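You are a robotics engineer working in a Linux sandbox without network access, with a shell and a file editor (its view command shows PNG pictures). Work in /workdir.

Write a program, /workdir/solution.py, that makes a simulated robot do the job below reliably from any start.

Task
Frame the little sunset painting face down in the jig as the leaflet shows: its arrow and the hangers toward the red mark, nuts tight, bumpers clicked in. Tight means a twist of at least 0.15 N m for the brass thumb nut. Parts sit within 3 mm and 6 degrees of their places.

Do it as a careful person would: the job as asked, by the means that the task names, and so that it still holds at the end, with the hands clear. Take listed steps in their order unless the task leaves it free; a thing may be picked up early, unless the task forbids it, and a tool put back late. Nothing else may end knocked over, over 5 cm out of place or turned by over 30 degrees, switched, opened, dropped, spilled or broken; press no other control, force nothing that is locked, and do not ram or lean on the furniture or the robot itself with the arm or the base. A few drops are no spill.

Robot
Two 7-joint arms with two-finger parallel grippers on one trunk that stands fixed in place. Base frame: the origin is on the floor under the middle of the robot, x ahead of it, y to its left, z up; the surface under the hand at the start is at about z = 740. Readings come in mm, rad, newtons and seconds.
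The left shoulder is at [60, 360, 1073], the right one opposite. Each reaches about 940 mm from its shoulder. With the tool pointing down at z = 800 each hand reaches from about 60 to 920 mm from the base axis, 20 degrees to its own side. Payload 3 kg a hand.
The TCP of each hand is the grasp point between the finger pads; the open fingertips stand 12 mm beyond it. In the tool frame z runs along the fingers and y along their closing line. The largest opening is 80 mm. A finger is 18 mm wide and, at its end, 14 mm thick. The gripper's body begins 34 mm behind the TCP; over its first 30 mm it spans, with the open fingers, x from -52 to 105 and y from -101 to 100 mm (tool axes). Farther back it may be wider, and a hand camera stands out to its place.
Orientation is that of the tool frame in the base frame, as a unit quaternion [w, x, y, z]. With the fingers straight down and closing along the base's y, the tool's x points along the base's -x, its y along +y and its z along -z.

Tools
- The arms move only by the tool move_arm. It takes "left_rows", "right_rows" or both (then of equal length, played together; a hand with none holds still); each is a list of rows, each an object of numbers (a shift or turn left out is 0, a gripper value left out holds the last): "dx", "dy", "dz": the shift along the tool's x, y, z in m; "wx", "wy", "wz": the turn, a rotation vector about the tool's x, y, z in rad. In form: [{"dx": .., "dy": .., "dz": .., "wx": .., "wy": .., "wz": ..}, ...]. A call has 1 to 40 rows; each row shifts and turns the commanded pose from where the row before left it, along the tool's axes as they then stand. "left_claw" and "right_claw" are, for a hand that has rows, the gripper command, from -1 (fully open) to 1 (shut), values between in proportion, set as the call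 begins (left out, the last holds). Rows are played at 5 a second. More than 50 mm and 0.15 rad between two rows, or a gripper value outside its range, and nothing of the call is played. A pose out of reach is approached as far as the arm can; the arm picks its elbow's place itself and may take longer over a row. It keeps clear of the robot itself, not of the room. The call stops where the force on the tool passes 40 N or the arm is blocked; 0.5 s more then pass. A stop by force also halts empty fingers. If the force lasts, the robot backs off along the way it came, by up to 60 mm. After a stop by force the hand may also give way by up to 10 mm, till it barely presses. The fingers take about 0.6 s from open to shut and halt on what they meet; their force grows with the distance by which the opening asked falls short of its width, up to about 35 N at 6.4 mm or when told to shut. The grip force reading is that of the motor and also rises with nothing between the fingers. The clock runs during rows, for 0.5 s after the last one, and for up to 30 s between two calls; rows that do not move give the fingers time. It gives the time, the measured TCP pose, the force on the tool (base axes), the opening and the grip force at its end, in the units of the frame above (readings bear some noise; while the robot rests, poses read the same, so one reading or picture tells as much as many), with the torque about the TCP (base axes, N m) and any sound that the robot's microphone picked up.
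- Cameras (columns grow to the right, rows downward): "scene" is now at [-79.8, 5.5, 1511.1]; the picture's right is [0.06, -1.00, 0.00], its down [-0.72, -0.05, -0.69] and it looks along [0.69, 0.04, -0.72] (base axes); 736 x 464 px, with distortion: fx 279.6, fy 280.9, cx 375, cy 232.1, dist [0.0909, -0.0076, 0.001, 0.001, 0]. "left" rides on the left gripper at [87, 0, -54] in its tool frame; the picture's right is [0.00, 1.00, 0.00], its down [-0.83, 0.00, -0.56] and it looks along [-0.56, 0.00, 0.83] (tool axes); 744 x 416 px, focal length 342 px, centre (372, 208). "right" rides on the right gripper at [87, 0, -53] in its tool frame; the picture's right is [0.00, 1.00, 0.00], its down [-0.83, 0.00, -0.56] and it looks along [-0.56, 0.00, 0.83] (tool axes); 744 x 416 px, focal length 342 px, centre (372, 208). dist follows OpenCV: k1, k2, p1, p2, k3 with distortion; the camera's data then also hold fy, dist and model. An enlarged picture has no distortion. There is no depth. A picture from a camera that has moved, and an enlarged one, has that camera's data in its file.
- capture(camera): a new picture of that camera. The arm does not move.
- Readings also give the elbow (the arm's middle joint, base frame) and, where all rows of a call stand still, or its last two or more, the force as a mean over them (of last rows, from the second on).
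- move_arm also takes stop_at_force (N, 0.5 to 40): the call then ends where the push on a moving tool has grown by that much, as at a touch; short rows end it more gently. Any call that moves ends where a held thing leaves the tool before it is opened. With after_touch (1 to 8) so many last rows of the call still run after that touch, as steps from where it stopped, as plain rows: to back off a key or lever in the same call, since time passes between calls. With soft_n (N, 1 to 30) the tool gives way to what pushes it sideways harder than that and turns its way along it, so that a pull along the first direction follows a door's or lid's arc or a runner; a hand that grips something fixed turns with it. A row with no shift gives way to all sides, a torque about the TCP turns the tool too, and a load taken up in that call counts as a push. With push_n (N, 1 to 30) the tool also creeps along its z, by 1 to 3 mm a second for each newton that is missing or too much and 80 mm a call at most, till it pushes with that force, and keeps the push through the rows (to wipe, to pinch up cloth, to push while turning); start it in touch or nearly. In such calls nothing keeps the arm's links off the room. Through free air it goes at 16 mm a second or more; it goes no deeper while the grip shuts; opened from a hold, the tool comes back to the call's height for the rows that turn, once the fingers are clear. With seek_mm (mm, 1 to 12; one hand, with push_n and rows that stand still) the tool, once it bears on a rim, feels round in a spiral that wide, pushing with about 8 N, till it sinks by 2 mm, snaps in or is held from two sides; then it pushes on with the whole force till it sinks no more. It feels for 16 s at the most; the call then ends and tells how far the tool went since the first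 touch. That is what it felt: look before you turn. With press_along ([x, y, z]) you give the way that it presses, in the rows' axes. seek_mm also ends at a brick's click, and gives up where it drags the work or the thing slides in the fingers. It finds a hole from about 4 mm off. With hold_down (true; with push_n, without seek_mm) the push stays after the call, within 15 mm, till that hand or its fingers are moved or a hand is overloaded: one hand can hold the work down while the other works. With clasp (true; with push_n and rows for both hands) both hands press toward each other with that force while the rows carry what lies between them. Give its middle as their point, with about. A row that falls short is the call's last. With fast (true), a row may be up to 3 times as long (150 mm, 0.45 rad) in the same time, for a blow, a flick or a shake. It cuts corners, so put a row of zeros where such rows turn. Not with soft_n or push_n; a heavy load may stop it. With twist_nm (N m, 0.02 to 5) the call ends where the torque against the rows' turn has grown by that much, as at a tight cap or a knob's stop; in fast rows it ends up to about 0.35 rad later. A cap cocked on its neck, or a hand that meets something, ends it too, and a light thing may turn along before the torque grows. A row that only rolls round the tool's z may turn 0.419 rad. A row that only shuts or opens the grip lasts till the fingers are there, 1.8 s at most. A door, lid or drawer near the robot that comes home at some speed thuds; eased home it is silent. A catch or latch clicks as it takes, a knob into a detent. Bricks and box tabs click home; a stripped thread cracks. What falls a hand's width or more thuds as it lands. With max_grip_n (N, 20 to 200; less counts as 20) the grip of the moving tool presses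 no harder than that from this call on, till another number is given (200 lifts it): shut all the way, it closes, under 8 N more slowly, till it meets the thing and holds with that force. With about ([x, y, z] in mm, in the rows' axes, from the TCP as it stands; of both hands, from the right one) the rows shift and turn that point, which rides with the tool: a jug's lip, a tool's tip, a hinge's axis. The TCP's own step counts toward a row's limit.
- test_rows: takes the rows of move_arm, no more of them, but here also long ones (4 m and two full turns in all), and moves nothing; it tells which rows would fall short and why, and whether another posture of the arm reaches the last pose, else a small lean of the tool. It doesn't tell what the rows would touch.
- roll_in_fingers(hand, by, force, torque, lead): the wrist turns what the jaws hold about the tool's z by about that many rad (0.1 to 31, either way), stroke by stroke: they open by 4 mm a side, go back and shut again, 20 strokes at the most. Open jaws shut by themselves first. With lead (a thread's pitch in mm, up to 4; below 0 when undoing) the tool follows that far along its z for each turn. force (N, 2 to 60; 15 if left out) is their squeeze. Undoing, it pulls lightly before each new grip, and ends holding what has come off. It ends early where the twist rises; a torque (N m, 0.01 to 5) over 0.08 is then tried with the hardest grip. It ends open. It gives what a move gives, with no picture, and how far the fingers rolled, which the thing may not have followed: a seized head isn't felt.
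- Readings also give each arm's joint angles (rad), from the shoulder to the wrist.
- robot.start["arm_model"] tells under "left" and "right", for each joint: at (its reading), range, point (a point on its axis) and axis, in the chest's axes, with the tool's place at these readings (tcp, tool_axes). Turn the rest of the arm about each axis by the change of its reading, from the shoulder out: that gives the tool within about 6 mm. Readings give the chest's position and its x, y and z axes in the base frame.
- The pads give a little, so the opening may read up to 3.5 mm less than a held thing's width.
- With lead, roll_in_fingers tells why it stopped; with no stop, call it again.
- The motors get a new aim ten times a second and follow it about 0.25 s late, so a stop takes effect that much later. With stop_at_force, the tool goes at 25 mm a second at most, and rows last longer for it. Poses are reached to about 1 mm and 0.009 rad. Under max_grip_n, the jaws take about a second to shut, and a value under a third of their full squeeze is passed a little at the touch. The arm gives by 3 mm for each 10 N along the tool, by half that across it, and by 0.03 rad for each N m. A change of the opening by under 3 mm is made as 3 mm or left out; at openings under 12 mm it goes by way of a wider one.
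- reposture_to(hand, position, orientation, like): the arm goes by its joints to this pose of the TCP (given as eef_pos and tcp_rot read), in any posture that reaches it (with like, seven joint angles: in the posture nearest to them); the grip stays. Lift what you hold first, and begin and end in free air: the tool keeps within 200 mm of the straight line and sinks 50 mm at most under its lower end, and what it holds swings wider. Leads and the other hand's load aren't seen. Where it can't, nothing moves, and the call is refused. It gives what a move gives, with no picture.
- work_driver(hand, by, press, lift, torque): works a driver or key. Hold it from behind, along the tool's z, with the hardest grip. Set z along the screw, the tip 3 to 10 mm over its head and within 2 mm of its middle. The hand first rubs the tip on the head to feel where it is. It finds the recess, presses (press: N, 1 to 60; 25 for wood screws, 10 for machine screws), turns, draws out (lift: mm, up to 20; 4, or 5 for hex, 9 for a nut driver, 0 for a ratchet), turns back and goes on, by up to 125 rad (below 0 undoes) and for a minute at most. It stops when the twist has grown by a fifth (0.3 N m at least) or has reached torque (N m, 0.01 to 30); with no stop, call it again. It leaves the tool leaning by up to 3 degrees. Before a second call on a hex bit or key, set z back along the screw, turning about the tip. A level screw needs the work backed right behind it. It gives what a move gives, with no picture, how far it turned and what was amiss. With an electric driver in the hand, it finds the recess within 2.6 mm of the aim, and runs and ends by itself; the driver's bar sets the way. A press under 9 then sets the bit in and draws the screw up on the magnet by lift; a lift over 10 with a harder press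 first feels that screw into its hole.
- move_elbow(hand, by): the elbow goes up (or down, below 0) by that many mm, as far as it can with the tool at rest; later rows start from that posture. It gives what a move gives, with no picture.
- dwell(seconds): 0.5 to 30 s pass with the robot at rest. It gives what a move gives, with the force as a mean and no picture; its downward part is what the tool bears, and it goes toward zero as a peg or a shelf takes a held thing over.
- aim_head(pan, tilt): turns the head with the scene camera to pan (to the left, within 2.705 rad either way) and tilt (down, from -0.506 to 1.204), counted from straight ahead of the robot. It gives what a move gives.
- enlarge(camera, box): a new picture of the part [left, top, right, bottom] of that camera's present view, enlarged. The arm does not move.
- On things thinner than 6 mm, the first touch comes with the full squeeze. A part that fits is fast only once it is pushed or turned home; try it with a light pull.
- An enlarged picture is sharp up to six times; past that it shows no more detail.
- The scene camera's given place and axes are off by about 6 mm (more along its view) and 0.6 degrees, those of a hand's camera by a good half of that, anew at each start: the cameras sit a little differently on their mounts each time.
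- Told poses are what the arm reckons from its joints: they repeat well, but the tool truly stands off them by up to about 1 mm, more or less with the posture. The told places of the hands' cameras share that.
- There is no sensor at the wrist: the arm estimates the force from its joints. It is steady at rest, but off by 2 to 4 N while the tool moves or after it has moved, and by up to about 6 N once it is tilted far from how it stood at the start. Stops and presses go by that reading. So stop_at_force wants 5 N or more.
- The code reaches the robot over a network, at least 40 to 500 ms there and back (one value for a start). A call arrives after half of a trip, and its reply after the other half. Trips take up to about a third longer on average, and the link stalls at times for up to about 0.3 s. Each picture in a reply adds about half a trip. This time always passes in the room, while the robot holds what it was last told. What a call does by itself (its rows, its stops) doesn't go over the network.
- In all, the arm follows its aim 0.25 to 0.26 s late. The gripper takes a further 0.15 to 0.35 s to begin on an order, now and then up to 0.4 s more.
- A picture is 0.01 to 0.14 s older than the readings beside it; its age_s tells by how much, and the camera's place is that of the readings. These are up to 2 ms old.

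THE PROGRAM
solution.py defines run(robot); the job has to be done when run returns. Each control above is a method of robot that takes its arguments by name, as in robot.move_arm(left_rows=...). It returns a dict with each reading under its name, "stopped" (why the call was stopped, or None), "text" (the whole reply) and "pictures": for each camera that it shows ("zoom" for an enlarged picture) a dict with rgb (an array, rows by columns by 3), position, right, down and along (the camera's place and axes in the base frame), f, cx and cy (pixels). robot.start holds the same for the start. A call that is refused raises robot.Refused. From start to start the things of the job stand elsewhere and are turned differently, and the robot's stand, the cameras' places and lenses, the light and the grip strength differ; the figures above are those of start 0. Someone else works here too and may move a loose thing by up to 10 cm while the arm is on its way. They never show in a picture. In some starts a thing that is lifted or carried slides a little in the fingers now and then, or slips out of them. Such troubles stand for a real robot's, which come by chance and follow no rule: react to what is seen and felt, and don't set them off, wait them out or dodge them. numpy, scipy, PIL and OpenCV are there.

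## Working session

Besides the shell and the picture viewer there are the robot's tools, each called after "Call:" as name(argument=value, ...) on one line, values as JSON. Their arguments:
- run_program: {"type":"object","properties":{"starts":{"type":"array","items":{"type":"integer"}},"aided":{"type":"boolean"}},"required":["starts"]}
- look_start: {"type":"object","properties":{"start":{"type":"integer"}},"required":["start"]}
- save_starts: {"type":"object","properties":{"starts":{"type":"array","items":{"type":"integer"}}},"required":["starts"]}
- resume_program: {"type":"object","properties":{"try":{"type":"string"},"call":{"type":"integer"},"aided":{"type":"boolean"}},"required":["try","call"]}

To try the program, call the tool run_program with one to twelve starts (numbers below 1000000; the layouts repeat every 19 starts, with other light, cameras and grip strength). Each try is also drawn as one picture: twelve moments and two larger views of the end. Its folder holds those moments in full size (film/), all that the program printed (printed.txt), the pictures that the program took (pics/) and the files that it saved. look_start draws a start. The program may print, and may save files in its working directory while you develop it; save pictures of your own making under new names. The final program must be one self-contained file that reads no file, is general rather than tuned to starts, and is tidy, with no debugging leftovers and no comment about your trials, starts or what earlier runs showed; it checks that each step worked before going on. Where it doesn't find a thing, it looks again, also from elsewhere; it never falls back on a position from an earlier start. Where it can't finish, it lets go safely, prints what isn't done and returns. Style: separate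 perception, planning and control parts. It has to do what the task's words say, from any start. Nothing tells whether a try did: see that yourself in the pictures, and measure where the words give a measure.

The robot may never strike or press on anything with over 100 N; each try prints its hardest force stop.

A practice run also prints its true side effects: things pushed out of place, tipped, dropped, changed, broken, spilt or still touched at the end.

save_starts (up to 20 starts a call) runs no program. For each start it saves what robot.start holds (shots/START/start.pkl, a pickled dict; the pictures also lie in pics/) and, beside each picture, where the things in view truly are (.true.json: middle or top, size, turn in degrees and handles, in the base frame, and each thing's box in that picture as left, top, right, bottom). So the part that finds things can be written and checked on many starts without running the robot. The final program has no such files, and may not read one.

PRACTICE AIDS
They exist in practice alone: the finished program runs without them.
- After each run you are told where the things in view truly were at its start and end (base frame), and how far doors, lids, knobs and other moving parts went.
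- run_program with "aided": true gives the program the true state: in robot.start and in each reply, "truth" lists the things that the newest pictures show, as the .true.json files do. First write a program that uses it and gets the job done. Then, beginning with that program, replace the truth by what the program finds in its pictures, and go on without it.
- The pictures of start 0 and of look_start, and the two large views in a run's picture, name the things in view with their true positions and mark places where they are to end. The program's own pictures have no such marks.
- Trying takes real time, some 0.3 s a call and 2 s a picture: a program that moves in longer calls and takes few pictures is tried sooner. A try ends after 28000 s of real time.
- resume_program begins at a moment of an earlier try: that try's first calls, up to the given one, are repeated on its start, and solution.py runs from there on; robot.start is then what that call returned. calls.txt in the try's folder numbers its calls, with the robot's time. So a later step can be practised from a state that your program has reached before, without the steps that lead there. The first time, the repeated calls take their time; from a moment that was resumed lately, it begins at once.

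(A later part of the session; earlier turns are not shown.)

```bash
cd /workdir; cat src/e_detect.py
```

```text
# =============================================================================
# Perception: finding things.
# =============================================================================

def blobs(mask, least):
    """The pixels of each patch of a mask that has at least so many."""
    count, labels, stats, _ = cv2.connectedComponentsWithStats(mask.astype(np.uint8))
    return [np.argwhere(labels == k)[:, ::-1] for k in range(1, count) if stats[k, cv2.CC_STAT_AREA] >= least]


def opened(mask, size):
    return cv2.morphologyEx(mask.astype(np.uint8), cv2.MORPH_OPEN, np.ones((size, size), np.uint8))


def footprint(view, pixels, height):
    """The smallest rectangle round pixels on a level plane: its pose, x along its short side, and its sides."""
    (x, y), sides, angle = cv2.minAreaRect(view.onto(pixels, height)[:, :2].astype(np.float32))
    return shift(x, y, height) @ turn(Z, angle + 90 * (sides[0] > sides[1])), sorted(sides)


def find_jig(view, height):
    """The jig, found by its green felt, which is paler in some lights than in others."""
    red, green, blue = view.balanced.transpose(2, 0, 1)
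    matches = []
    for over_red, over_blue in ((1.02, 1.05), (1.06, 1.01), (1.1, 0.95), (0.97, 1.1)):
        felt = (green > over_red * red) & (green > over_blue * blue) & (green < 0.8)
        for pixels in blobs(opened(felt, 5), 3000):
            pose, sides = footprint(view, pixels, height)
            for guess in (pose, pose @ turn(Z, 180)) if 130 < sides[0] < 230 and 170 < sides[1] < 290 else ():
                match = fit(Body(JIG, guess), [view], (14, 10, 8, 6, 4, 3, 2, 1.5), lying(guess, 10))
                mark = view.tints(carry(match.body.pose, [(106, 0, 0)]))[0]
                if match.support > 0.3 and mark[0] > 1.6 * mark[1] and mark[2] > 0.75 * mark[1]:
                    matches.append(match)
    return max(matches, key=lambda match: match.support).body if matches else None


def calibrate(jig, views):
    """Fits the jig and the mounts of the cameras to views from many sides."""
    views = [view for view in views if len(Trace(view, jig).chosen) > 250]
    mounts = list({view.mount: None for view in views})
    for reach, depths in ((14, (-12, -8, -4, 0, 4, 8, 12)), (6, (-3, 0, 3))):
        slacks = []
        for view in views:
            sight = unit(jig.middle - view.eye)
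            best = hunt(view, [Body(JIG, shift(*depth * sight) @ jig.pose) for depth in depths], reach)[0][1]
            slacks.append(best.middle - jig.middle)
        match = fit(jig, views, (3, 2, 2, 1.5, 1, 1), lying(jig.pose, 10), mounts=mounts, slacks=slacks)
        jig = match.body
    return match


def calibrate_fingers(view):
    """Finds where the fingers truly are in a view of them."""
    bare = copy.copy(view)
    bare.opening = None
    fingers = Body(finger_shape(round(view.opening)), view.tool)
    match = fit(fingers, [bare], (2, 1.5, 1, 0.7, 0.5, 0.4), Prior(view.tool, (2, 2, 2), (0.02,) * 3), play=0.01)
    if match.support > 0.5:
        view.mount.tool = inverse(view.told) @ placed(view.tool, match.body.pose[:3, 3])


def locate(view, views, guesses, reach, screens=(), tries=2):
    """The best fit of a large thing that lies within reach of one of the guesses."""
    found = hunt(view, guesses, reach, screens, density=min(1.0, 30 / reach))[:tries]
    coarse = (reach / 12,) if reach > 40 else ()
    views = [other for other in views if len(Trace(other, found[0][1], screens).chosen) > 30] or [view]
    matches = [fit(body, views, coarse + (4, 3, 2, 1.5, 1), lying(body.pose, 1), screens) for _, body in found]
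    return max(matches, key=lambda match: match.evidence * match.support)


def clear_of(view, bodies):
    """The mask of the pixels that none of the bodies, nor a finger, covers."""
    mask = np.ones(view.rgb.shape[:2], np.uint8)
    for body in (*view.screens, *bodies):
        for solid in body.shape.solids:
            corners = carry(body.pose, solid.corners)
            if np.all((corners - view.eye) @ view.pose[:3, 2] > 5):
                cv2.fillConvexPoly(mask, cv2.convexHull(np.round(view.project(corners)).astype(np.int32)), 0)
    return mask > 0


def patches(views, test, height, short, long, covered=(), least=800):
    """The footprints of the patches whose colour passes a test and whose sides lie in the given ranges."""
    for view in views:
        mask = test(*view.balanced.transpose(2, 0, 1)) & clear_of(view, covered)
        for pixels in blobs(opened(mask, 5 if least > 200 else 2), least):
            pose, sides = footprint(view, pixels, height)
            if short[0] < sides[0] < short[1] and long[0] < sides[1] < long[1]:
                yield view, pose, sides


def aslant(match, views, known, table):
    """The fit of a large thing that may lean on what lies under it, if that shows better than the given one."""
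    best, screens = match, screening(known)
    ground = [body for body in known if body.clearance(match.body) < 30]
    views = [view for view in views if len(Trace(view, match.body, screens).chosen) > 30] or views
    for _ in range(2):
        starts = (best.body, rested(best.body, ground, table))
        best = max([best] + [fit(start, views, (5, 4, 3, 2, 1.5, 1, 1), Prior(start.pose, (30, 30, 4), (4, 4, 30)), screens)
                             for start in starts], key=lambda each: each.support)
    return best if best.support > match.support + 0.07 else match


def set_on(shape, attitude, spot, known, table):
    """A large thing at rest over a spot, on whatever lies there."""
    ground = [body for body in known if body.shape not in (*LIES, LEAFLET)]
    return rested(set_down(shape, attitude, (*spot[:2], ground_under(spot + 20 * Z, ground, table))), ground, table)


def turned(body, degrees):
    """The body turned about the vertical through its middle."""
    return Body(body.shape, shift(*body.middle) @ turn(Z, degrees) @ shift(*-body.middle) @ body.pose)


def find_bars(views, known, table, wanted):
    """The fits of the dark bars, the best first. Those that stand free on the table are the easiest to find."""
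    def dark(red, green, blue):
        return (red + green + blue < 1.5) & (green < 1.03 * red) & (blue > 0.6 * red)

    def fitted(view, pose, sides, ground):
        screens = screening(others)
        guesses = [set_on(shape, pose @ turn(Z, yaw), pose[:3, 3], ground, table)
                   for shape in (HANGER_BAR, SHORT_BAR) for yaw in (90, 270)]
        guesses = [turned(guess, yaw) for guess in guesses for yaw in np.arange(-9, 10, 1.5)]
        match = locate(view, views, guesses, max(sides[0] / 2, abs(230 - sides[1]) / 2) + 8, screens, tries=4)
        match = aslant(match, views, others, table) if 0.15 < match.support < 0.65 else match
        return named_bar(match, views, screens) if match.support > 0.35 else match

    bars, others = [], list(known)
    leaflets = [body for body in known if body.shape is LEAFLET]
    for widest, height, flats in ((70, 10, (JIG, BOARD)), (130, 10, (JIG, BOARD)), (90, 25, ())):
        for view in views if any(sum(body.shape is shape for body in others) < KIT[shape] for shape in BARS) else ():
            covered = screening(others) + [body for body in known if body.shape in flats]
            for _, pose, sides in patches([view], dark, table + height, (18, widest), (90, 330), covered):
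                if wanted(pose[:3, 3]) and view.shows(pose[None, :3, 3], screens=leaflets)[0]:
                    match = fitted(view, pose, sides, () if flats else others)
                    if (match.support > 0.45 and match.balance > 0.6 and wanted(match.body.middle)
                            and not any(map(match.body.overlaps, others))):
                        bars.append(match)
                        others.append(match.body)
    return sorted(bars, key=lambda match: -match.support)


def named_bar(match, views, screens):
    """Tells the bars apart: the short ones by their ends, the long ones by the brass of the hangers."""
    other = HANGER_BAR if match.body.shape is SHORT_BAR else SHORT_BAR
    poses = [match.body.pose @ shift(side * np.ptp(FRAME_HALF)) for side in (-1, 1)]
    match = max([match] + [fit(Body(other, pose), views, (3, 2, 1.5, 1), lying(pose, 1), screens) for pose in poses],
                key=lambda each: each.support)
    if match.body.shape is not SHORT_BAR:
        points = carry(match.body.pose, np.vstack([ring(circle(5, x, y, 8), z) for x, y, z in HANGERS]))
        tints = np.vstack([view.tints(points[view.shows(points)]) for view in views])
        brass = np.sum(tints[:, 2] < 0.6 * tints[:, 1]) > 0.4 * len(tints)
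        match.body.shape = HANGER_BAR if brass else DRILLED_BAR
    return match


def find_painting(views, table):
    """The painting face up on its rack. Its sky is pink and its sea blue."""
    def vivid(red, green, blue):
        colours = np.stack([red, green, blue])
        paint = (blue > 1.15 * green) | (blue > 1.4 * red) | (red > 2 * green)
        paint &= colours.max(0) > 1.25 * colours.min(0)
        return cv2.morphologyEx(paint.astype(np.uint8), cv2.MORPH_CLOSE, np.ones((9, 9), np.uint8)) > 0

    foot = table + RACK.high[2]
    for view, pose, _ in patches(views, vivid, foot + PAINTING_THICKNESS, (95, 165), (150, 220)):
        guesses = [set_down(PAINTING, pose @ turn(Z, yaw) @ turn(X, 180), (*pose[:2, 3], foot)) for yaw in range(-8, 9)]
        match = locate(view, views, guesses, 25)
        if match.support > 0.4:
            points = carry(match.body.pose, [(x, y, 0) for x in (-40, -30, 30, 40) for y in range(-75, 76, 15)])
            tints = view.tints(points)
            warmth = tints[:, 0] / tints.sum(1)
            sea, sky = (np.median(half) for half in np.split(warmth, 2))
            return Body(PAINTING, match.body.pose @ turn(Z, 180 * (sea > sky)))
    return None


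def find_painting_back(views, known, table):
    """The painting face down, found by its red arrow."""
    def red_ink(red, green, blue):
        return (red > 1.8 * green) & (blue > 0.75 * green)

    for view, pose, _ in patches(views, red_ink, table + 35, (8, 24), (40, 75), least=60):
        guesses = [set_on(PAINTING, pose @ turn(Z, yaw), pose[:3, 3], ground, table)
                   for yaw in (90, 270) for ground in (known, [body for body in known if body.shape is JIG])]
        match = locate(view, views, [turned(guess, yaw) for guess in guesses for yaw in range(-12, 13, 2)], 20, tries=4)
        match = aslant(match, views, known, table)
        flanks = view.tints(carry(match.body.pose, [(x, y, PAINTING_THICKNESS) for x in (12, -12) for y in (-4, 4)]))
        redness = flanks[:, 0] / flanks[:, 1]
        if match.support > 0.45:
            return Body(PAINTING, match.body.pose @ turn(Z, 180 * (redness[2:].sum() > redness[:2].sum())))
    return None


def find_board(views, table, screens):
    """The wooden board on which some of the parts lie."""
    def wooden(red, green, blue):
        return (red > 1.15 * green) & (green > 1.25 * blue)

    for view, pose, _ in patches(views, wooden, table + 8, (120, 200), (200, 300), screens):
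        guesses = [set_down(BOARD, pose @ turn(Z, flip + yaw), (*pose[:2, 3], table))
                   for flip in (0, 180) for yaw in range(-8, 9)]
        match = locate(view, views, guesses, 30, screens)
        if match.support > 0.4:
            return match.body
    return None


def find_leaflet(view, jig):
    """The leaflet, which leans back somewhere behind the jig."""
    guesses = [Body(LEAFLET, jig.pose @ shift(x, y, -JIG_THICKNESS) @ turn(Z, yaw) @ turn(Y, -60))
               for x in range(160, 341, 30) for y in range(-200, 201, 50) for yaw in range(-20, 21, 4)]
    matches = [locate(view, [view], [turned(guess, yaw) for yaw in range(-4, 5)], 15)
               for _, guess in hunt(view, guesses, 32, density=0.45)[:6]]
    match = max(matches, key=lambda match: match.support)
    return match.body if match.support > 0.38 else None


def find_easel_kit(views, jig):
    """The things of the next work place, which begins to the left of the bars."""
    guesses = [Body(EASEL_KIT, jig.pose @ shift(x, y, -JIG_THICKNESS) @ turn(Z, yaw))
               for x in range(-120, 121, 20) for y in range(560, 721, 20) for yaw in (-2, 0, 2)]
    views = sorted(views, key=lambda view: -view.eye[1])[:2]
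    match = max((locate(view, views, guesses, 15) for view in views), key=lambda match: match.merit)
    return match.body if match.support > 0.3 else None


def ground_under(points, bodies, table):
    """The height of the nearest surface under each point."""
    points = np.asarray(points, float)
    ground = np.full(points.shape[:-1], table)
    for body in bodies:
        for solid in body.shape.solids:
            if np.linalg.norm((points - carry(body.pose, solid.middle))[..., :2], axis=-1).min() < solid.radius:
                planes = solid.planes @ inverse(body.pose)
                rise = np.where(np.abs(planes[:, 2]) < 1e-6, 1e-6, planes[:, 2])
                heights = -(points[..., :2] @ planes[:, :2].T + planes[:, 3]) / rise
                top, bottom = heights[..., rise > 0].min(-1), heights[..., rise < 0].max(-1)
                ground = np.where((bottom < top) & (bottom < points[..., 2]), np.maximum(ground, top), ground)
    return ground[()]


def rested(body, bodies, table):
    """A body as it comes to rest over the same spot, tipping where the ground is uneven."""
    middle, attitude, step = body.middle, placed(body.pose, (0, 0, 0)), 6.0
    spokes = body.shape.feelers - body.shape.middle
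    while step > 0.5:
        attitudes = np.array([attitude] + [turn(axis, step) @ attitude for axis in ring(circle(1, sides=8), 0)])
        points = middle + spokes @ attitudes[:, :3, :3].transpose(0, 2, 1)
        lifts = np.max(ground_under(points + 6 * Z, bodies, table) - points[..., 2], axis=1)
        best = lifts.argmin() if lifts.min() < lifts[0] - 0.01 else 0
        attitude, step = attitudes[best], step if best else step / 3
    return Body(body.shape, placed(attitude, middle + lifts[0] * Z) @ shift(*-body.shape.middle))


def screening(bodies):
    """Those of the bodies that stand high enough to hide a part."""
    return [body for body in bodies if body.shape not in (JIG, BOARD, LEAFLET)]


def odd_spots(view, known, table):
    """The places on the ground where a view shows edges of several directions that no known body accounts for."""
    scale = view.scale(view.onto(view.size / 2, table))
    dx, dy = (cv2.Sobel(view.image, cv2.CV_32F, *order, scale=0.25) for order in ((1, 0), (0, 1)))
    xx, xy, yy = (np.sum(a * b, axis=2) for a, b in ((dx, dx), (dx, dy), (dy, dy)))
    firm = np.clip((np.sqrt(xx + yy) / (view.image.mean(2) + 25) - 0.04) / 0.08, 0, 1)
    patterned = [body for body in known if body.shape in (*LIES, LEAFLET, EASEL_KIT) or body.pose[2, 2] < 0]
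    free = clear_of(view, patterned).astype(np.uint8)
    for body in known:
        trace = Trace(view, body)
        half = trace.along * (0.6 * body.shape.spacing * trace.scale)[:, None]
        cv2.polylines(free, np.round(np.stack([trace.pixels - half, trace.pixels + half], 1)).astype(np.int32), False, 0)
    weight = firm * cv2.erode(free, np.ones((2 * round(0.8 * scale + 1) + 1,) * 2, np.uint8)) / (xx + yy + 1e-6)
    xx, xy, yy = (cv2.GaussianBlur(weight * term, (0, 0), 6 * scale) for term in (xx, xy, yy))
    oddness = scale * ((xx + yy) / 2 - np.hypot((xx - yy) / 2, xy))
    spots = []
    for y, x in np.argwhere((oddness == ndimage.maximum_filter(oddness, round(12 * scale))) & (oddness > 0.11)):
        ray = view.onto(np.tile((x, y), (45, 1)), table + np.arange(52.0, 7, -1)[:, None])
        ground = ground_under(ray, known, table)
        first = np.argmax(ground >= ray[:, 2] - 8.01)
        spots.append((oddness[y, x], np.r_[ray[first, :2], ground[first]]))
    return spots


def colour_class(tints):
    """Which kinds of part could have each of these colours."""
    red, green, blue = tints.T
    yellow = (blue < 0.62 * green) & (green > 0.68 * red) & (green < 1.08 * red)
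    glare = (tints.min(1) > 0.7) & (blue < 1.02 * green)
    return {PEG: yellow, NUT: yellow | glare & (green > 1.0),
            CLIP: (tints.min(1) > 0.78 * tints.max(1)) & (green > 0.5),
            BUMPER: (blue > 0.45 * green) & (blue < 0.9 * green) & (green > 0.58 * red) & (green < 0.92 * red)}


def colour_support(body, views, screens=(), points=None):
    """The share of a body's inner points, or of the given ones, that show in its own colour."""
    points = body.inner if points is None else points
    tints = np.vstack([view.tints(points[view.shows(points, screens=screens)]) for view in views])
    return np.mean(colour_class(tints)[body.shape]) if len(tints) else 0.0


def coloured_top(body, views, screens):
    """Whether a level body's colour shows where its top should be."""
    points = body.inner
    points[:, 2] = body.corners[:, 2].max()
    return colour_support(body, views, screens, points) > 0.6


def propped(views, body, ground, table, screens):
    """The score and body that suit the views best when a part is let lean on the edges near it."""
    for yaws, radii in (((-14, -7, 0, 7, 14), (3, 6)), ((-3, 0, 3), (1.5,))):
        middle = body.middle
        offsets = np.vstack([np.zeros(3)] + [ring(circle(radius, sides=6), 0) for radius in radii])
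        bodies = [rested(Body(body.shape, shift(*middle + offset) @ turn(Z, yaw) @ shift(*-middle) @ body.pose),
                         ground, table) for yaw in yaws for offset in offsets]
        scores = np.mean([[score for score, _ in slid(view, bodies, 1.5, screens)] for view in views[:3]], axis=0)
        body = bodies[scores.argmax()]
    return scores.max(), body


def unsunk(match, views, known, table):
    """The given fit or, if that has sunk into the ground, the best one on the ground."""
    body, sight = match.body, match.body.middle - views[0].eye
    foot = body.corners[body.corners[:, 2].argmin()]
    probes = np.array([(x, y, max(z, table) + 3) for x, y, z in (foot, body.middle)])
    depth = ground_under(probes, [other for other in known if other.shape not in LIES], table).min() - foot[2]
    if depth < 2.5:
        return match
    pose = shift(*sight * depth / sight[2]) @ body.pose
    return fit(Body(body.shape, pose), views, (2, 1.5, 1, 0.7), Prior(pose, (5, 5, 0.05), (1, 1, 15)), screening(known))


def grounded(match, views, known, table):
    """The fit of the same body at rest on what lies under it, unless the views show it propped up."""
    ground = [other for other in known if other.shape not in LIES and other.clearance(match.body) < 12]
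    body, sight = match.body, match.body.middle - views[0].eye
    for _ in range(2):
        rise = rested(body, ground, table).middle[2] - body.middle[2]
        body = Body(body.shape, shift(*sight * rise / sight[2]) @ body.pose)
    rest = rested(body, ground, table)
    if stance(rest)[2] < 2:
        rest = laid_flat(rest, ground_under(rest.middle, ground, table))
    rise = rest.middle[2] - match.body.middle[2]
    if angle_apart(rest.pose, match.body.pose) < 12 and abs(rise) < 10:
        settled = fit(rest, views, (2, 1.5, 1, 0.7, 0.5), lying(rest.pose, 0.02), screening(known))
        if settled.support > np.mean(match.supports[:len(views)]) - 0.12:
            return settled
    return match


def recognise(views, spot, shapes, known, table, reach):
    """The best fit of a small part near a spot on the ground, or None. views[0] is searched."""
    screens = screening(known)
    ground = [body for body in known if body.shape not in LIES and body.gap(spot[None], 50) < 50]

    def fitted(found):
        for _, body in best_first(found)[:3]:
            match = fit(body, views, (3, 2.5, 2, 1.5, 1, 1), Prior(body.pose, (5, 5, 2), (8, 8, 15)), screens)
            match = unsunk(match, views, known, table)
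            match.support *= min(1.0, colour_support(match.body, views, screens) / 0.6)
            match.support *= min(1.0, match.evidence / (3.5 * body.shape.radius))
            yield match

    matches = []
    for shape in shapes:
        found = []
        for tip, headings in LIES[shape]:
            guesses = [set_down(shape, turn(Z, yaw) @ tip, spot) for yaw in headings]
            ranked = hunt(views[0], guesses, reach, screens, density=1.6)
            found += ranked[:1] + [pair for pair in ranked if angle_apart(pair[1].pose, ranked[0][1].pose) > 90][:1]
        found = [pair for pair in found if pair[0] > 0.2 and colour_support(pair[1], views[:1], screens) > 0.35]
        flat = list(fitted(found))
        if shape not in ROUND and 0.3 < max((match.support for match in flat), default=0) < 0.75:
            uneven = [body for _, body in best_first(found)[:4]
                      if np.abs(ground_under(body.corners + 6 * Z, ground, table) - spot[2]).max() > 2]
            matches += fitted([propped(views, body, ground, table, screens) for body in uneven])
        matches += flat
    return max(matches, key=lambda match: match.merit, default=None)


def views_of(point, views, screens, most=4):
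    """The views that show a place best, one for each camera position."""
    around = point + ring(circle(16, sides=8), 6)
    ranked = []
    for view in views:
        share = np.mean(view.shows(around, screens=screens))
        if share > 0.3:
            ranked.append((share ** 2 * view.scale(point) * unit(view.eye - point)[2], view))
    chosen = []
    for _, view in best_first(ranked):
        if all(np.linalg.norm(view.eye - other.eye) > 20 for other in chosen):
            chosen.append(view)
    return chosen[:most]


def find_small(views, known, table, wanted):
    """The fits of the small parts that the views show beside the known bodies, the best first."""
    spots = best_first(pair for view in views for pair in odd_spots(view, known, table))
    matches, tried, screens = [], [], screening(known)
    rings = [centre for body in known if body.shape is HANGER_BAR for centre in carry(body.pose, HANGERS)]
    for _, spot in spots:
        if not wanted(spot) or any(np.linalg.norm(spot - other) < 9 for other in tried):
            continue
        tried.append(spot)
        chosen = views_of(spot, views, screens)
        if chosen and not any(match.body.gap(spot[None] + 6 * Z) < 4 for match in matches if match.support > 0.6):
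            classes = colour_class(chosen[0].tints(spot + np.vstack([ring(circle(r, sides=12), 8) for r in (3, 6, 9)])))
            match = recognise(chosen, spot, [shape for shape in LIES if classes[shape].mean() > 0.07], known, table, 17)
            if (match and match.support > 0.4 and match.balance > 0.45 and not any(map(match.body.overlaps, known))
                    and all(np.linalg.norm(match.body.middle - centre) > 11 for centre in rings)):
                match.body = grounded(match, chosen, known, table).body
                matches.append(match)
    kept = []
    for match in sorted(matches, key=lambda match: -match.merit):
        if not any(match.body.overlaps(other.body) for other in kept):
            kept.append(match)
    return kept


def refit(views, body, known, table, thorough):
    """The fit of a loose thing that should lie about where body does. views[0] is the newest.
    A thorough search also tries the other ways in which it could lie."""
    view, screens = views[0], screening(known)
    if body.shape in LIES:
        guess = hunt(view, [body], 4, screens)[0][1]
        match = fit(guess, views, (2, 1.5, 1, 0.7), Prior(body.pose, (5, 5, 1), (4, 4, 15)), screens, play=0.6)
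        match = unsunk(match, views, known, table)
        spot = np.r_[body.middle[:2], ground_under(body.middle, known, table)]
        other = thorough and recognise(views, spot, [body.shape], known, table, 15)
        on_edge = body.shape is NUT and stance(body)[1] == 1 and match.support > 0.5  # its two sides look much alike
        if other and other.merit > match.merit * (2 if on_edge else 1):
            match = other
    else:
        match = locate(view, [view], [body], 12 if thorough else 6, screens)
        match = aslant(match, [view], known, table) if match.support < 0.7 else match
    match = grounded(match, [view], known, table)
    match.support = match.supports[0]
    match.body.pose = alike(match.body, body.pose)
    return match


def sighted(view, body, screens, along=(1.5, 1.5, 0.02), about=(0.02, 0.02, 0.3)):
    """A known body as it shows from the present posture of an arm."""
    return fit(body, [view], (2.5, 2, 1.5, 1, 0.7, 0.5), Prior(body.pose, along, about), screens, play=0.01)


def held(view, guess):
    """The fit of a part in the fingers. If the view says so, it has slid along the pads or turned between them."""
    tool = view.tool

    def fitted(pose, reaches, sinking, tilting, *moves):
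        """The best of the fits that start from a pose moved along x and z of the tool, and turned about its y."""
        starts = [tool @ shift(x, 0, z) @ turn(Y, tilt) @ inverse(tool) @ pose for x, z, tilt in itertools.product(*moves)]
        return max((fit(Body(guess.shape, start), [view], reaches + (1, 0.7, 0.7, 0.5, 0.4),
                        Prior(start, (2, 0.1, sinking), (0.1, tilting, 0.5), tool[:3, :3]), play=0.01) for start in starts),
                   key=lambda match: match.support)

    if guess.shape in LIES:
        firm = fitted(guess.pose, (2, 1.5), 0.02, 0.1 if guess.shape in ROUND else 1.0, [0], [0], [0])
        loose = fitted(guess.pose, (3, 2, 1.5), 3, 4, [0], [0], [0])
        if max(firm.support, loose.support) < 0.7:
            loose = fitted(guess.pose, (3, 2, 1.5), 3, 4, (0, -5, 5), (0, 4), (0, -8, 8))
    else:
        tilts = np.arange(-4, 4.1, 0.8)
        firm = loose = fitted(guess.pose, (1,), 0.05, 0.2, (0, -2, 2), [0], tilts)
        if firm.support < 0.8:
            rough = fitted(guess.pose, (3, 2, 1.5), 3, 4, (0, -6, 6, -12, 12, -20, 20), (0, 4, 9, 14), (0, -8, 8))
            loose = fitted(rough.body.pose, (1,), 3, 0.2, [0], [0], tilts)
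    return loose if loose.support > firm.support + 0.07 else firm
```

```bash
cd /workdir; cat src/k_look.py src/m_job.py src/j_crew.py
```

```text
# =============================================================================
# Control: looking about.
# =============================================================================

def spot_jig(crew):
    """Looks for the jig from one place after another. Returns the view that shows it."""
    height = 750.0
    for arm, x, y, span, yaw in ((crew.left, 600, 100, 470, 0), (crew.right, 550, -100, 470, 0),
                                 (crew.left, 650, 250, 420, 180), (crew.right, 650, -250, 420, 180),
                                 (crew.left, 500, 400, 420, 0), (crew.right, 500, -400, 420, 0)):
        if crew.view_of([arm], (x, y, height), span, [(yaw, lean, abs(lean - 15) / 10) for lean in range(-25, 36, 10)]):
            view = arm.look()
            jig = find_jig(view, height)
            if jig:
                crew.world = World(jig)
                return view
    raise Setback("the jig is nowhere to be seen")


def spot_leaflet(crew):
    """Looks for the leaflet from one place after another. Returns it, or None."""
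    jig = crew.world.jig
    for arm, aside, span, yaw in ((crew.left, 0, 420, 0), (crew.right, -60, 460, 20), (crew.left, 80, 460, -10)):
        if crew.view_of([arm], carry(jig.pose, (310, aside, 50)), span, slanting(yaw, 45)):
            leaflet = find_leaflet(arm.look(), jig)
            if leaflet:
                return leaflet
    return None


def survey(crew):
    """Finds the jig, calibrates both cameras on it, and finds the other things."""
    tops, slants, fingers = [], [spot_jig(crew)], []
    world, jig = crew.world, crew.world.jig
    for arm, rows, sides in ((crew.left, (60, 400), ((-90, 35), (-25, 45))),
                             (crew.right, (-180, -420), ((90, 40), (25, 45)))):
        for x, y, yaw in ((-80, rows[0], 0), (-80, rows[1], 0), (100, rows[1], 180), (100, rows[0], 180)):
            if crew.view_of([arm], carry(jig.pose, (x, y, -7)), 330, from_above(yaw)):
                tops.append(arm.look())
        fingers.append(arm.look(carry(arm.pose, box_corners((-9, 9), (-56, 56), (-8, 11)))))
        for yaw, lean in sides:
            if crew.view_of([arm], jig.pose[:3, 3], 290, slanting(yaw, lean)):
                slants.append(arm.look())
    jig.pose = calibrate(jig, tops + slants).body.pose
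    for view in fingers:
        calibrate_fingers(view)
    world.fixtures += filter(None, [spot_leaflet(crew), find_easel_kit(tops, jig)])
    take_stock(world, tops + slants, world.about_jig)
    world.span_table()
    for shape in (PAINTING, BOARD):
        if world.missing(shape):
            search(crew, shape)
    settle_doubts(crew, LIES)


def take_stock(world, views, wanted):
    """Brings what is known of the loose things up to date at the places that are wanted."""
    for part in [part for part in world.loose if wanted(part.middle)]:
        screens = world.screens(part)
        showing = views_of(part.middle + 0.3 * Z * np.ptp(part.corners[:, 2]), views, screens)
        prior = Prior(part.pose, (2, 2, 1), (2, 2, 4))
        if not part.certain or showing and fit(part, showing, (2, 1.5, 1), prior, screens).support < 0.45:
            world.loose.remove(part)
    if world.missing(PAINTING):
        painting = find_painting(views, world.table) or find_painting_back(views, world.bodies(), world.table)
        world.loose += [Part(PAINTING, painting.pose)] if painting else []
        if painting and world.missing(RACK):
            world.fixtures.append(set_down(RACK, turn(Z, heading(painting.pose[:3, 0])), (*painting.middle[:2], world.table)))
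    if world.missing(BOARD):
        world.fixtures += filter(None, [find_board(views, world.table, [world.jig, *world.screens()])])
    if any(world.missing(shape) for shape in BARS):
        for match in find_bars(views, world.bodies(), world.table, wanted):
            if world.missing(match.body.shape) > 0:
                world.loose.append(Part(match.body.shape, match.body.pose, max(match.support, 0.6)))
    if any(world.missing(shape) > 0 for shape in LIES):
        for match in find_small(views, world.bodies(), world.table, wanted):
            support = match.support if world.missing(match.body.shape) > 0 else min(match.support, 0.5)
            world.loose.append(Part(match.body.shape, match.body.pose, support,
                                    views_of(match.body.middle - 6 * Z, views, world.screens(), 3)))


def rescan(crew, point, radius=165.0, yaws=(0, 180)):
    """Looks over the surroundings of a point again, from two sides."""
    world, views = crew.world, []
    point = np.r_[point[:2], ground_under(point, world.bodies(), world.table)]
    for yaw in yaws:
        arm = crew.view_of(crew.arms, point, 140 + 1.15 * radius, from_above(yaw))
        if arm:
            arm.move(rest=1, opening=80)
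            views.append(arm.look(point[None], radius + 20))
            show("rescan", views[-1])
    take_stock(world, views, lambda spot: np.linalg.norm((spot - point)[:2]) < radius and world.top.gap(spot[None])[0] < 30)
    adopt(world, views)


def settle_doubts(crew, shapes):
    """Looks closely at what might be missing parts of these kinds."""
    world = crew.world
    while True:
        doubts = [part for part in world.loose if not part.certain and part.shape in shapes and world.missing(part.shape) > 0]
        if not doubts:
            return
        point = max(doubts, key=lambda part: part.support).middle
        rescan(crew, point, 30.0)
        world.loose = [part for part in world.loose if part.certain or np.linalg.norm((part.middle - point)[:2]) > 30]


def search(crew, shape):
    """Looks for a missing part over the whole work place, and again from other sides. Returns whether one turned up."""
    world, missing = crew.world, crew.world.missing(shape)
    settle_doubts(crew, [shape])
    points = [carry(world.jig.pose, (x, y, 0)) for y in (-200, 0, -400, 200, 420) for x in (-90, 110)]
    for yaws, point in itertools.product(((40, 220), (-70, 110)), points):
        if world.missing(shape) < missing:
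            break
        rescan(crew, point, 160.0, yaws)
        settle_doubts(crew, [shape])
    return world.missing(shape) < missing


def examine(world, arm, part, thorough=False):
    """Looks closely at a loose part and brings its pose up to date."""
    view = arm.look(part.corners, 20 if thorough else 14)
    earlier = part.views if stance(part)[2] > 3 else []
    match = refit([view, *earlier], part, world.bodies(part), world.table, thorough)
    note("examine", view, match, part.pose)
    if match.support < 0.5:
        world.loose.remove(part)
        raise Setback(f"the {NAMES[part.shape]} is not where it was", part.middle)
    part.pose, part.support, part.views = match.body.pose, max(match.support, 0.6), [view, *earlier[:2]]


def check_load(arm, view):
    """Finds how the held part truly sits in the fingers."""
    guess = Body(arm.load.shape, view.tool @ arm.load.pose)
    match = held(view, guess)
    note("load", view, match, guess.pose)
    if match.support < 0.45:
        raise Setback(f"the {NAMES[guess.shape]} sits askew in the fingers", guess.middle)
    arm.load = Body(guess.shape, inverse(view.tool) @ alike(match.body, guess.pose))


def sight_hosts(world, view, place, screens):
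    """Brings the bars round a place up to date, as they show from this posture of the arm."""
    for host in world.hosts(place):
        match = sighted(view, host, [*screens, *world.screens(host)])
        note("sighted", view, match, host.pose)
        host.pose = match.body.pose


def found_in(world, views, place, body, height=0.0):
    """The body as it shows in a place, about so high over it, or None if it is not there."""
    goal = alike(Body(body.shape, world.goal(place)), body.pose)
    screens = world.screens(body)
    if body.shape in LIES and not coloured_top(Body(body.shape, goal), views, [each for each in screens if each.shape not in BARS]):
        return None
    if body.shape is PEG:
        return Body(PEG, goal)
    play, about = (0.3, (0.5, 0.5, 2)) if body.shape in PROUD else (1.0, (1, 1, 4))
    matches = [sighted(views[0], Body(body.shape, raised(goal, height + more)), screens, (play, play, 3), about)
               for more in ((0, 3, 6) if body.shape in PROUD else (0,))]
    match = max(matches, key=lambda match: match.merit)
    note("seated", views[0], match, goal)
    return match.body if match.support > 0.45 and world.sits(match.body, place) else None


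def adopt(world, views):
    """Counts the parts that are due, and show in their places, as built in."""
    shape, places = world.step() or (None, ())
    for place in places:
        body = Body(shape, world.goal(place))
        showing = views_of(body.middle, views, [each for each in world.screens() if each.shape not in BARS])
        there = [part for part in world.loose if part.overlaps(body) or body.overlaps(part)]
        if shape in LIES:
            wrong = [part for part in there if part.certain and not world.sits(part, place)]
            body = showing and not wrong and found_in(world, showing, place, body)
        else:
            body = next((Body(shape, part.pose) for part in there if part.shape is shape and world.sits(part, place)), None)
        if body:
            world.loose = [part for part in world.loose if part not in there]
            world.built[place] = body


def sight_part(world, arm, place, height=0.0):
    """Looks at the part in a place, which should stand about so high over it. Returns how high it does."""
    body = world.built.pop(place)
    world.fast.discard(place)
    view = arm.look(body.corners, 22)
    sight_hosts(world, view, place, [body])
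    found = found_in(world, [view], place, body, height)
    if found is None:
        raise Setback(f"the {NAMES[body.shape]} is not in its place", body.middle)
    world.built[place] = found
    return found.pose[2, 3] - world.goal(place)[2, 3]


# =============================================================================
# The job.
# =============================================================================

class Stuck(Exception):
    """The job cannot be taken any further."""


def lift_painting(crew, painting):
    """Takes the painting off its rack, once nothing is in the way there or in the frame."""
    world = crew.world
    hook = plan_hook(world, crew.arms, painting)
    if hook is None:
        raise Setback("no finger gets under the painting", painting.middle)
    arm, aside, in_the_way = hook
    if in_the_way:
        return carry_out(crew, plan_for(world, crew.arms, in_the_way))
    rescan(crew, world.jig.pose[:3, 3], 130.0)
    if not world.strays() and painting in world.loose:
        hook_painting(crew, arm, painting, aside)


def frame_painting(crew, giver):
    """Turns over the painting that a hand holds by its end, and lays it into the frame."""
    world, place = crew.world, ("painting", 0)
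    grip = hand_over(crew, giver)
    plan = Plan(Part(PAINTING, world.goal(place)), crew.other(giver), grip, CROSSBAR, place, world.goal(place))
    with or_put_back(crew, plan):
        seat(crew, plan)


def advance(crew):
    """Does the next thing that is due. Returns False when nothing is left to do."""
    world, arms = crew.world, crew.arms
    for arm in arms:
        if arm.load:
            frame_painting(crew, arm)
            return True
    for place, body in world.built.items():
        if body.shape in PROUD and place not in world.fast:
            (tighten if body.shape is NUT else press_home)(crew, place)
            return True
    if world.step() is None:
        return False
    shape, places = world.step()
    parts = [part for part in world.loose if part.certain and part.shape is shape]
    if shape not in LIES and world.strays():
        carry_out(crew, plan_for(world, arms, world.strays()))
    elif not parts:
        if not search(crew, shape):
            raise Stuck(f"no {NAMES[shape]} is to be found")
    elif shape is PAINTING and not upright(parts[0]):
        lift_painting(crew, parts[0])
    else:
        carry_out(crew, plan_for(world, arms, parts, places))
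    return True


def recover(crew, point):
    """After a setback: empties the hands, but for the painting held by its end, and looks round a point."""
    for arm in crew.arms:
        if arm.load and not (arm.load.shape is PAINTING and abs(arm.load.pose[1, 2]) > 0.7):
            point = unload(crew, arm).middle
    if point is not None and not any(arm.load for arm in crew.arms):
        rescan(crew, point)


def build(crew):
    """Goes through the leaflet. After a setback it looks again, and goes on from what it finds."""
    setbacks, pending = 0, None
    for _ in range(200):
        try:
            if pending:
                pending, point = None, pending.point
                recover(crew, point)
            if not advance(crew):
                return
            stage(crew)
        except Setback as setback:
            print(f"Setback: {setback}.")
            setbacks, pending = setbacks + 1, setback
            if setbacks > 30:
                raise Stuck(setback) from setback
    raise Stuck("it takes too many moves")


def withdraw(crew):
    """Sets down whatever is still held, and takes both hands clear."""
    for arm in crew.arms:
        with contextlib.suppress(Setback, crew.link.robot.Refused):
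            if arm.load:
                unload(crew, arm)
            crew.park(arm)


def undone(world):
    """What the job still lacks."""
    lacks = [(shape, place, world is not None and place in world.built) for shape, places in STEPS for place in places]
    return [f"{NAMES[shape]} not {'fast' if built else 'in place'}" for shape, place, built in lacks
            if not built or shape in PROUD and place not in world.fast]


def run(robot):
    crew = Crew(robot)
    try:
        survey(crew)
        build(crew)
    except (Setback, Stuck, robot.Refused) as reason:
        print(f"Stopped: {reason}.")
    finally:
        withdraw(crew)
    lacks = undone(crew.world)
    print("Not done: " + ", ".join(lacks) + "." if lacks else "The painting is framed.")
class Crew:
    """Both arms, and how they get about over the table."""

    CRUISE = 135.0  # the tool's height over the table between two places

    def __init__(self, robot):
        self.link = Link(robot)
        self.arms = self.left, self.right = [Arm(self.link, side) for side in ("left", "right")]
        self.world = None

    def other(self, arm):
        return self.right if arm is self.left else self.left

    def cruising(self, pose):
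        """The pose over this one at the height for travel."""
        return pose if self.world is None else raised(pose, max(0.0, self.world.table + self.CRUISE - pose[2, 3]))

    def rise(self, arm):
        if distance(self.cruising(arm.pose), arm.pose) > 10:
            arm.move(self.cruising(arm.pose))

    def park(self, arm):
        if not arm.parked:
            self.swing(arm, shift(*arm.chain.points[0] * (1, 1.45, 1) + (270, 0, -20)) @ DOWN)
            arm.parked = True

    def travel(self, arm, pose, alone=True):
        """Takes the tool to the travel height over a pose, in the posture that suits that pose."""
        if alone:
            self.park(self.other(arm))
        arm.parked = False
        self.swing(arm, pose)

    def swing(self, arm, pose):
        target = self.cruising(pose)
        joints, strain = arm.chain.solve([pose, target])
        followed, reached = arm.chain.follow(target[None], joints[0], rounds=12)
        joints = followed[0] if reached[0] and np.isfinite(strain[0]) else joints[1]
        if distance(arm.pose, target) < 1 and angle_apart(arm.pose, target) < 1:
            return
        self.rise(arm)
        if self.free_swing(arm, joints) and arm.swing_to(joints, target):
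            return
        for wrist in (arm.joints[6], joints[6]):
            arm.swing_to(np.r_[(arm.joints[0] + joints[0]) / 2, -0.15, 0, 2.2, 0, 0.8, wrist])
        if not arm.swing_to(joints, target):
            raise Setback(f"the {arm.side} arm does not get where it should")

    def free_swing(self, arm, joints):
        """Whether the hand and its load stay clear of everything while the joints run to these angles."""
        if self.world is None:
            return True
        riders = [Body(PALM, np.eye(4)), Body(finger_shape(round(arm.opening)), np.eye(4))]
        riders += [arm.load] if arm.load else []
        tools = arm.chain.forward(np.linspace(arm.joints, joints, 16))[0]
        gaps = [min(self.world.clearance(Body(rider.shape, tool @ rider.pose), beyond=25) for rider in riders)
                for tool in tools]
        return min(gaps) >= min(gaps[0], gaps[-1], 25) - 3

    def view_of(self, arms, target, span, ways):
        """Takes one of the arms to look at a target. Returns the arm, or None if neither can."""
        arm, tool = plan_sight(self.world, arms, target, span, ways)
        if arm:
            try:
                self.travel(arm, tool)
            except Setback:
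                return self.view_of([other for other in arms if other is not arm], target, span, ways)
            arm.move(tool, rest=2)
        return arm
```

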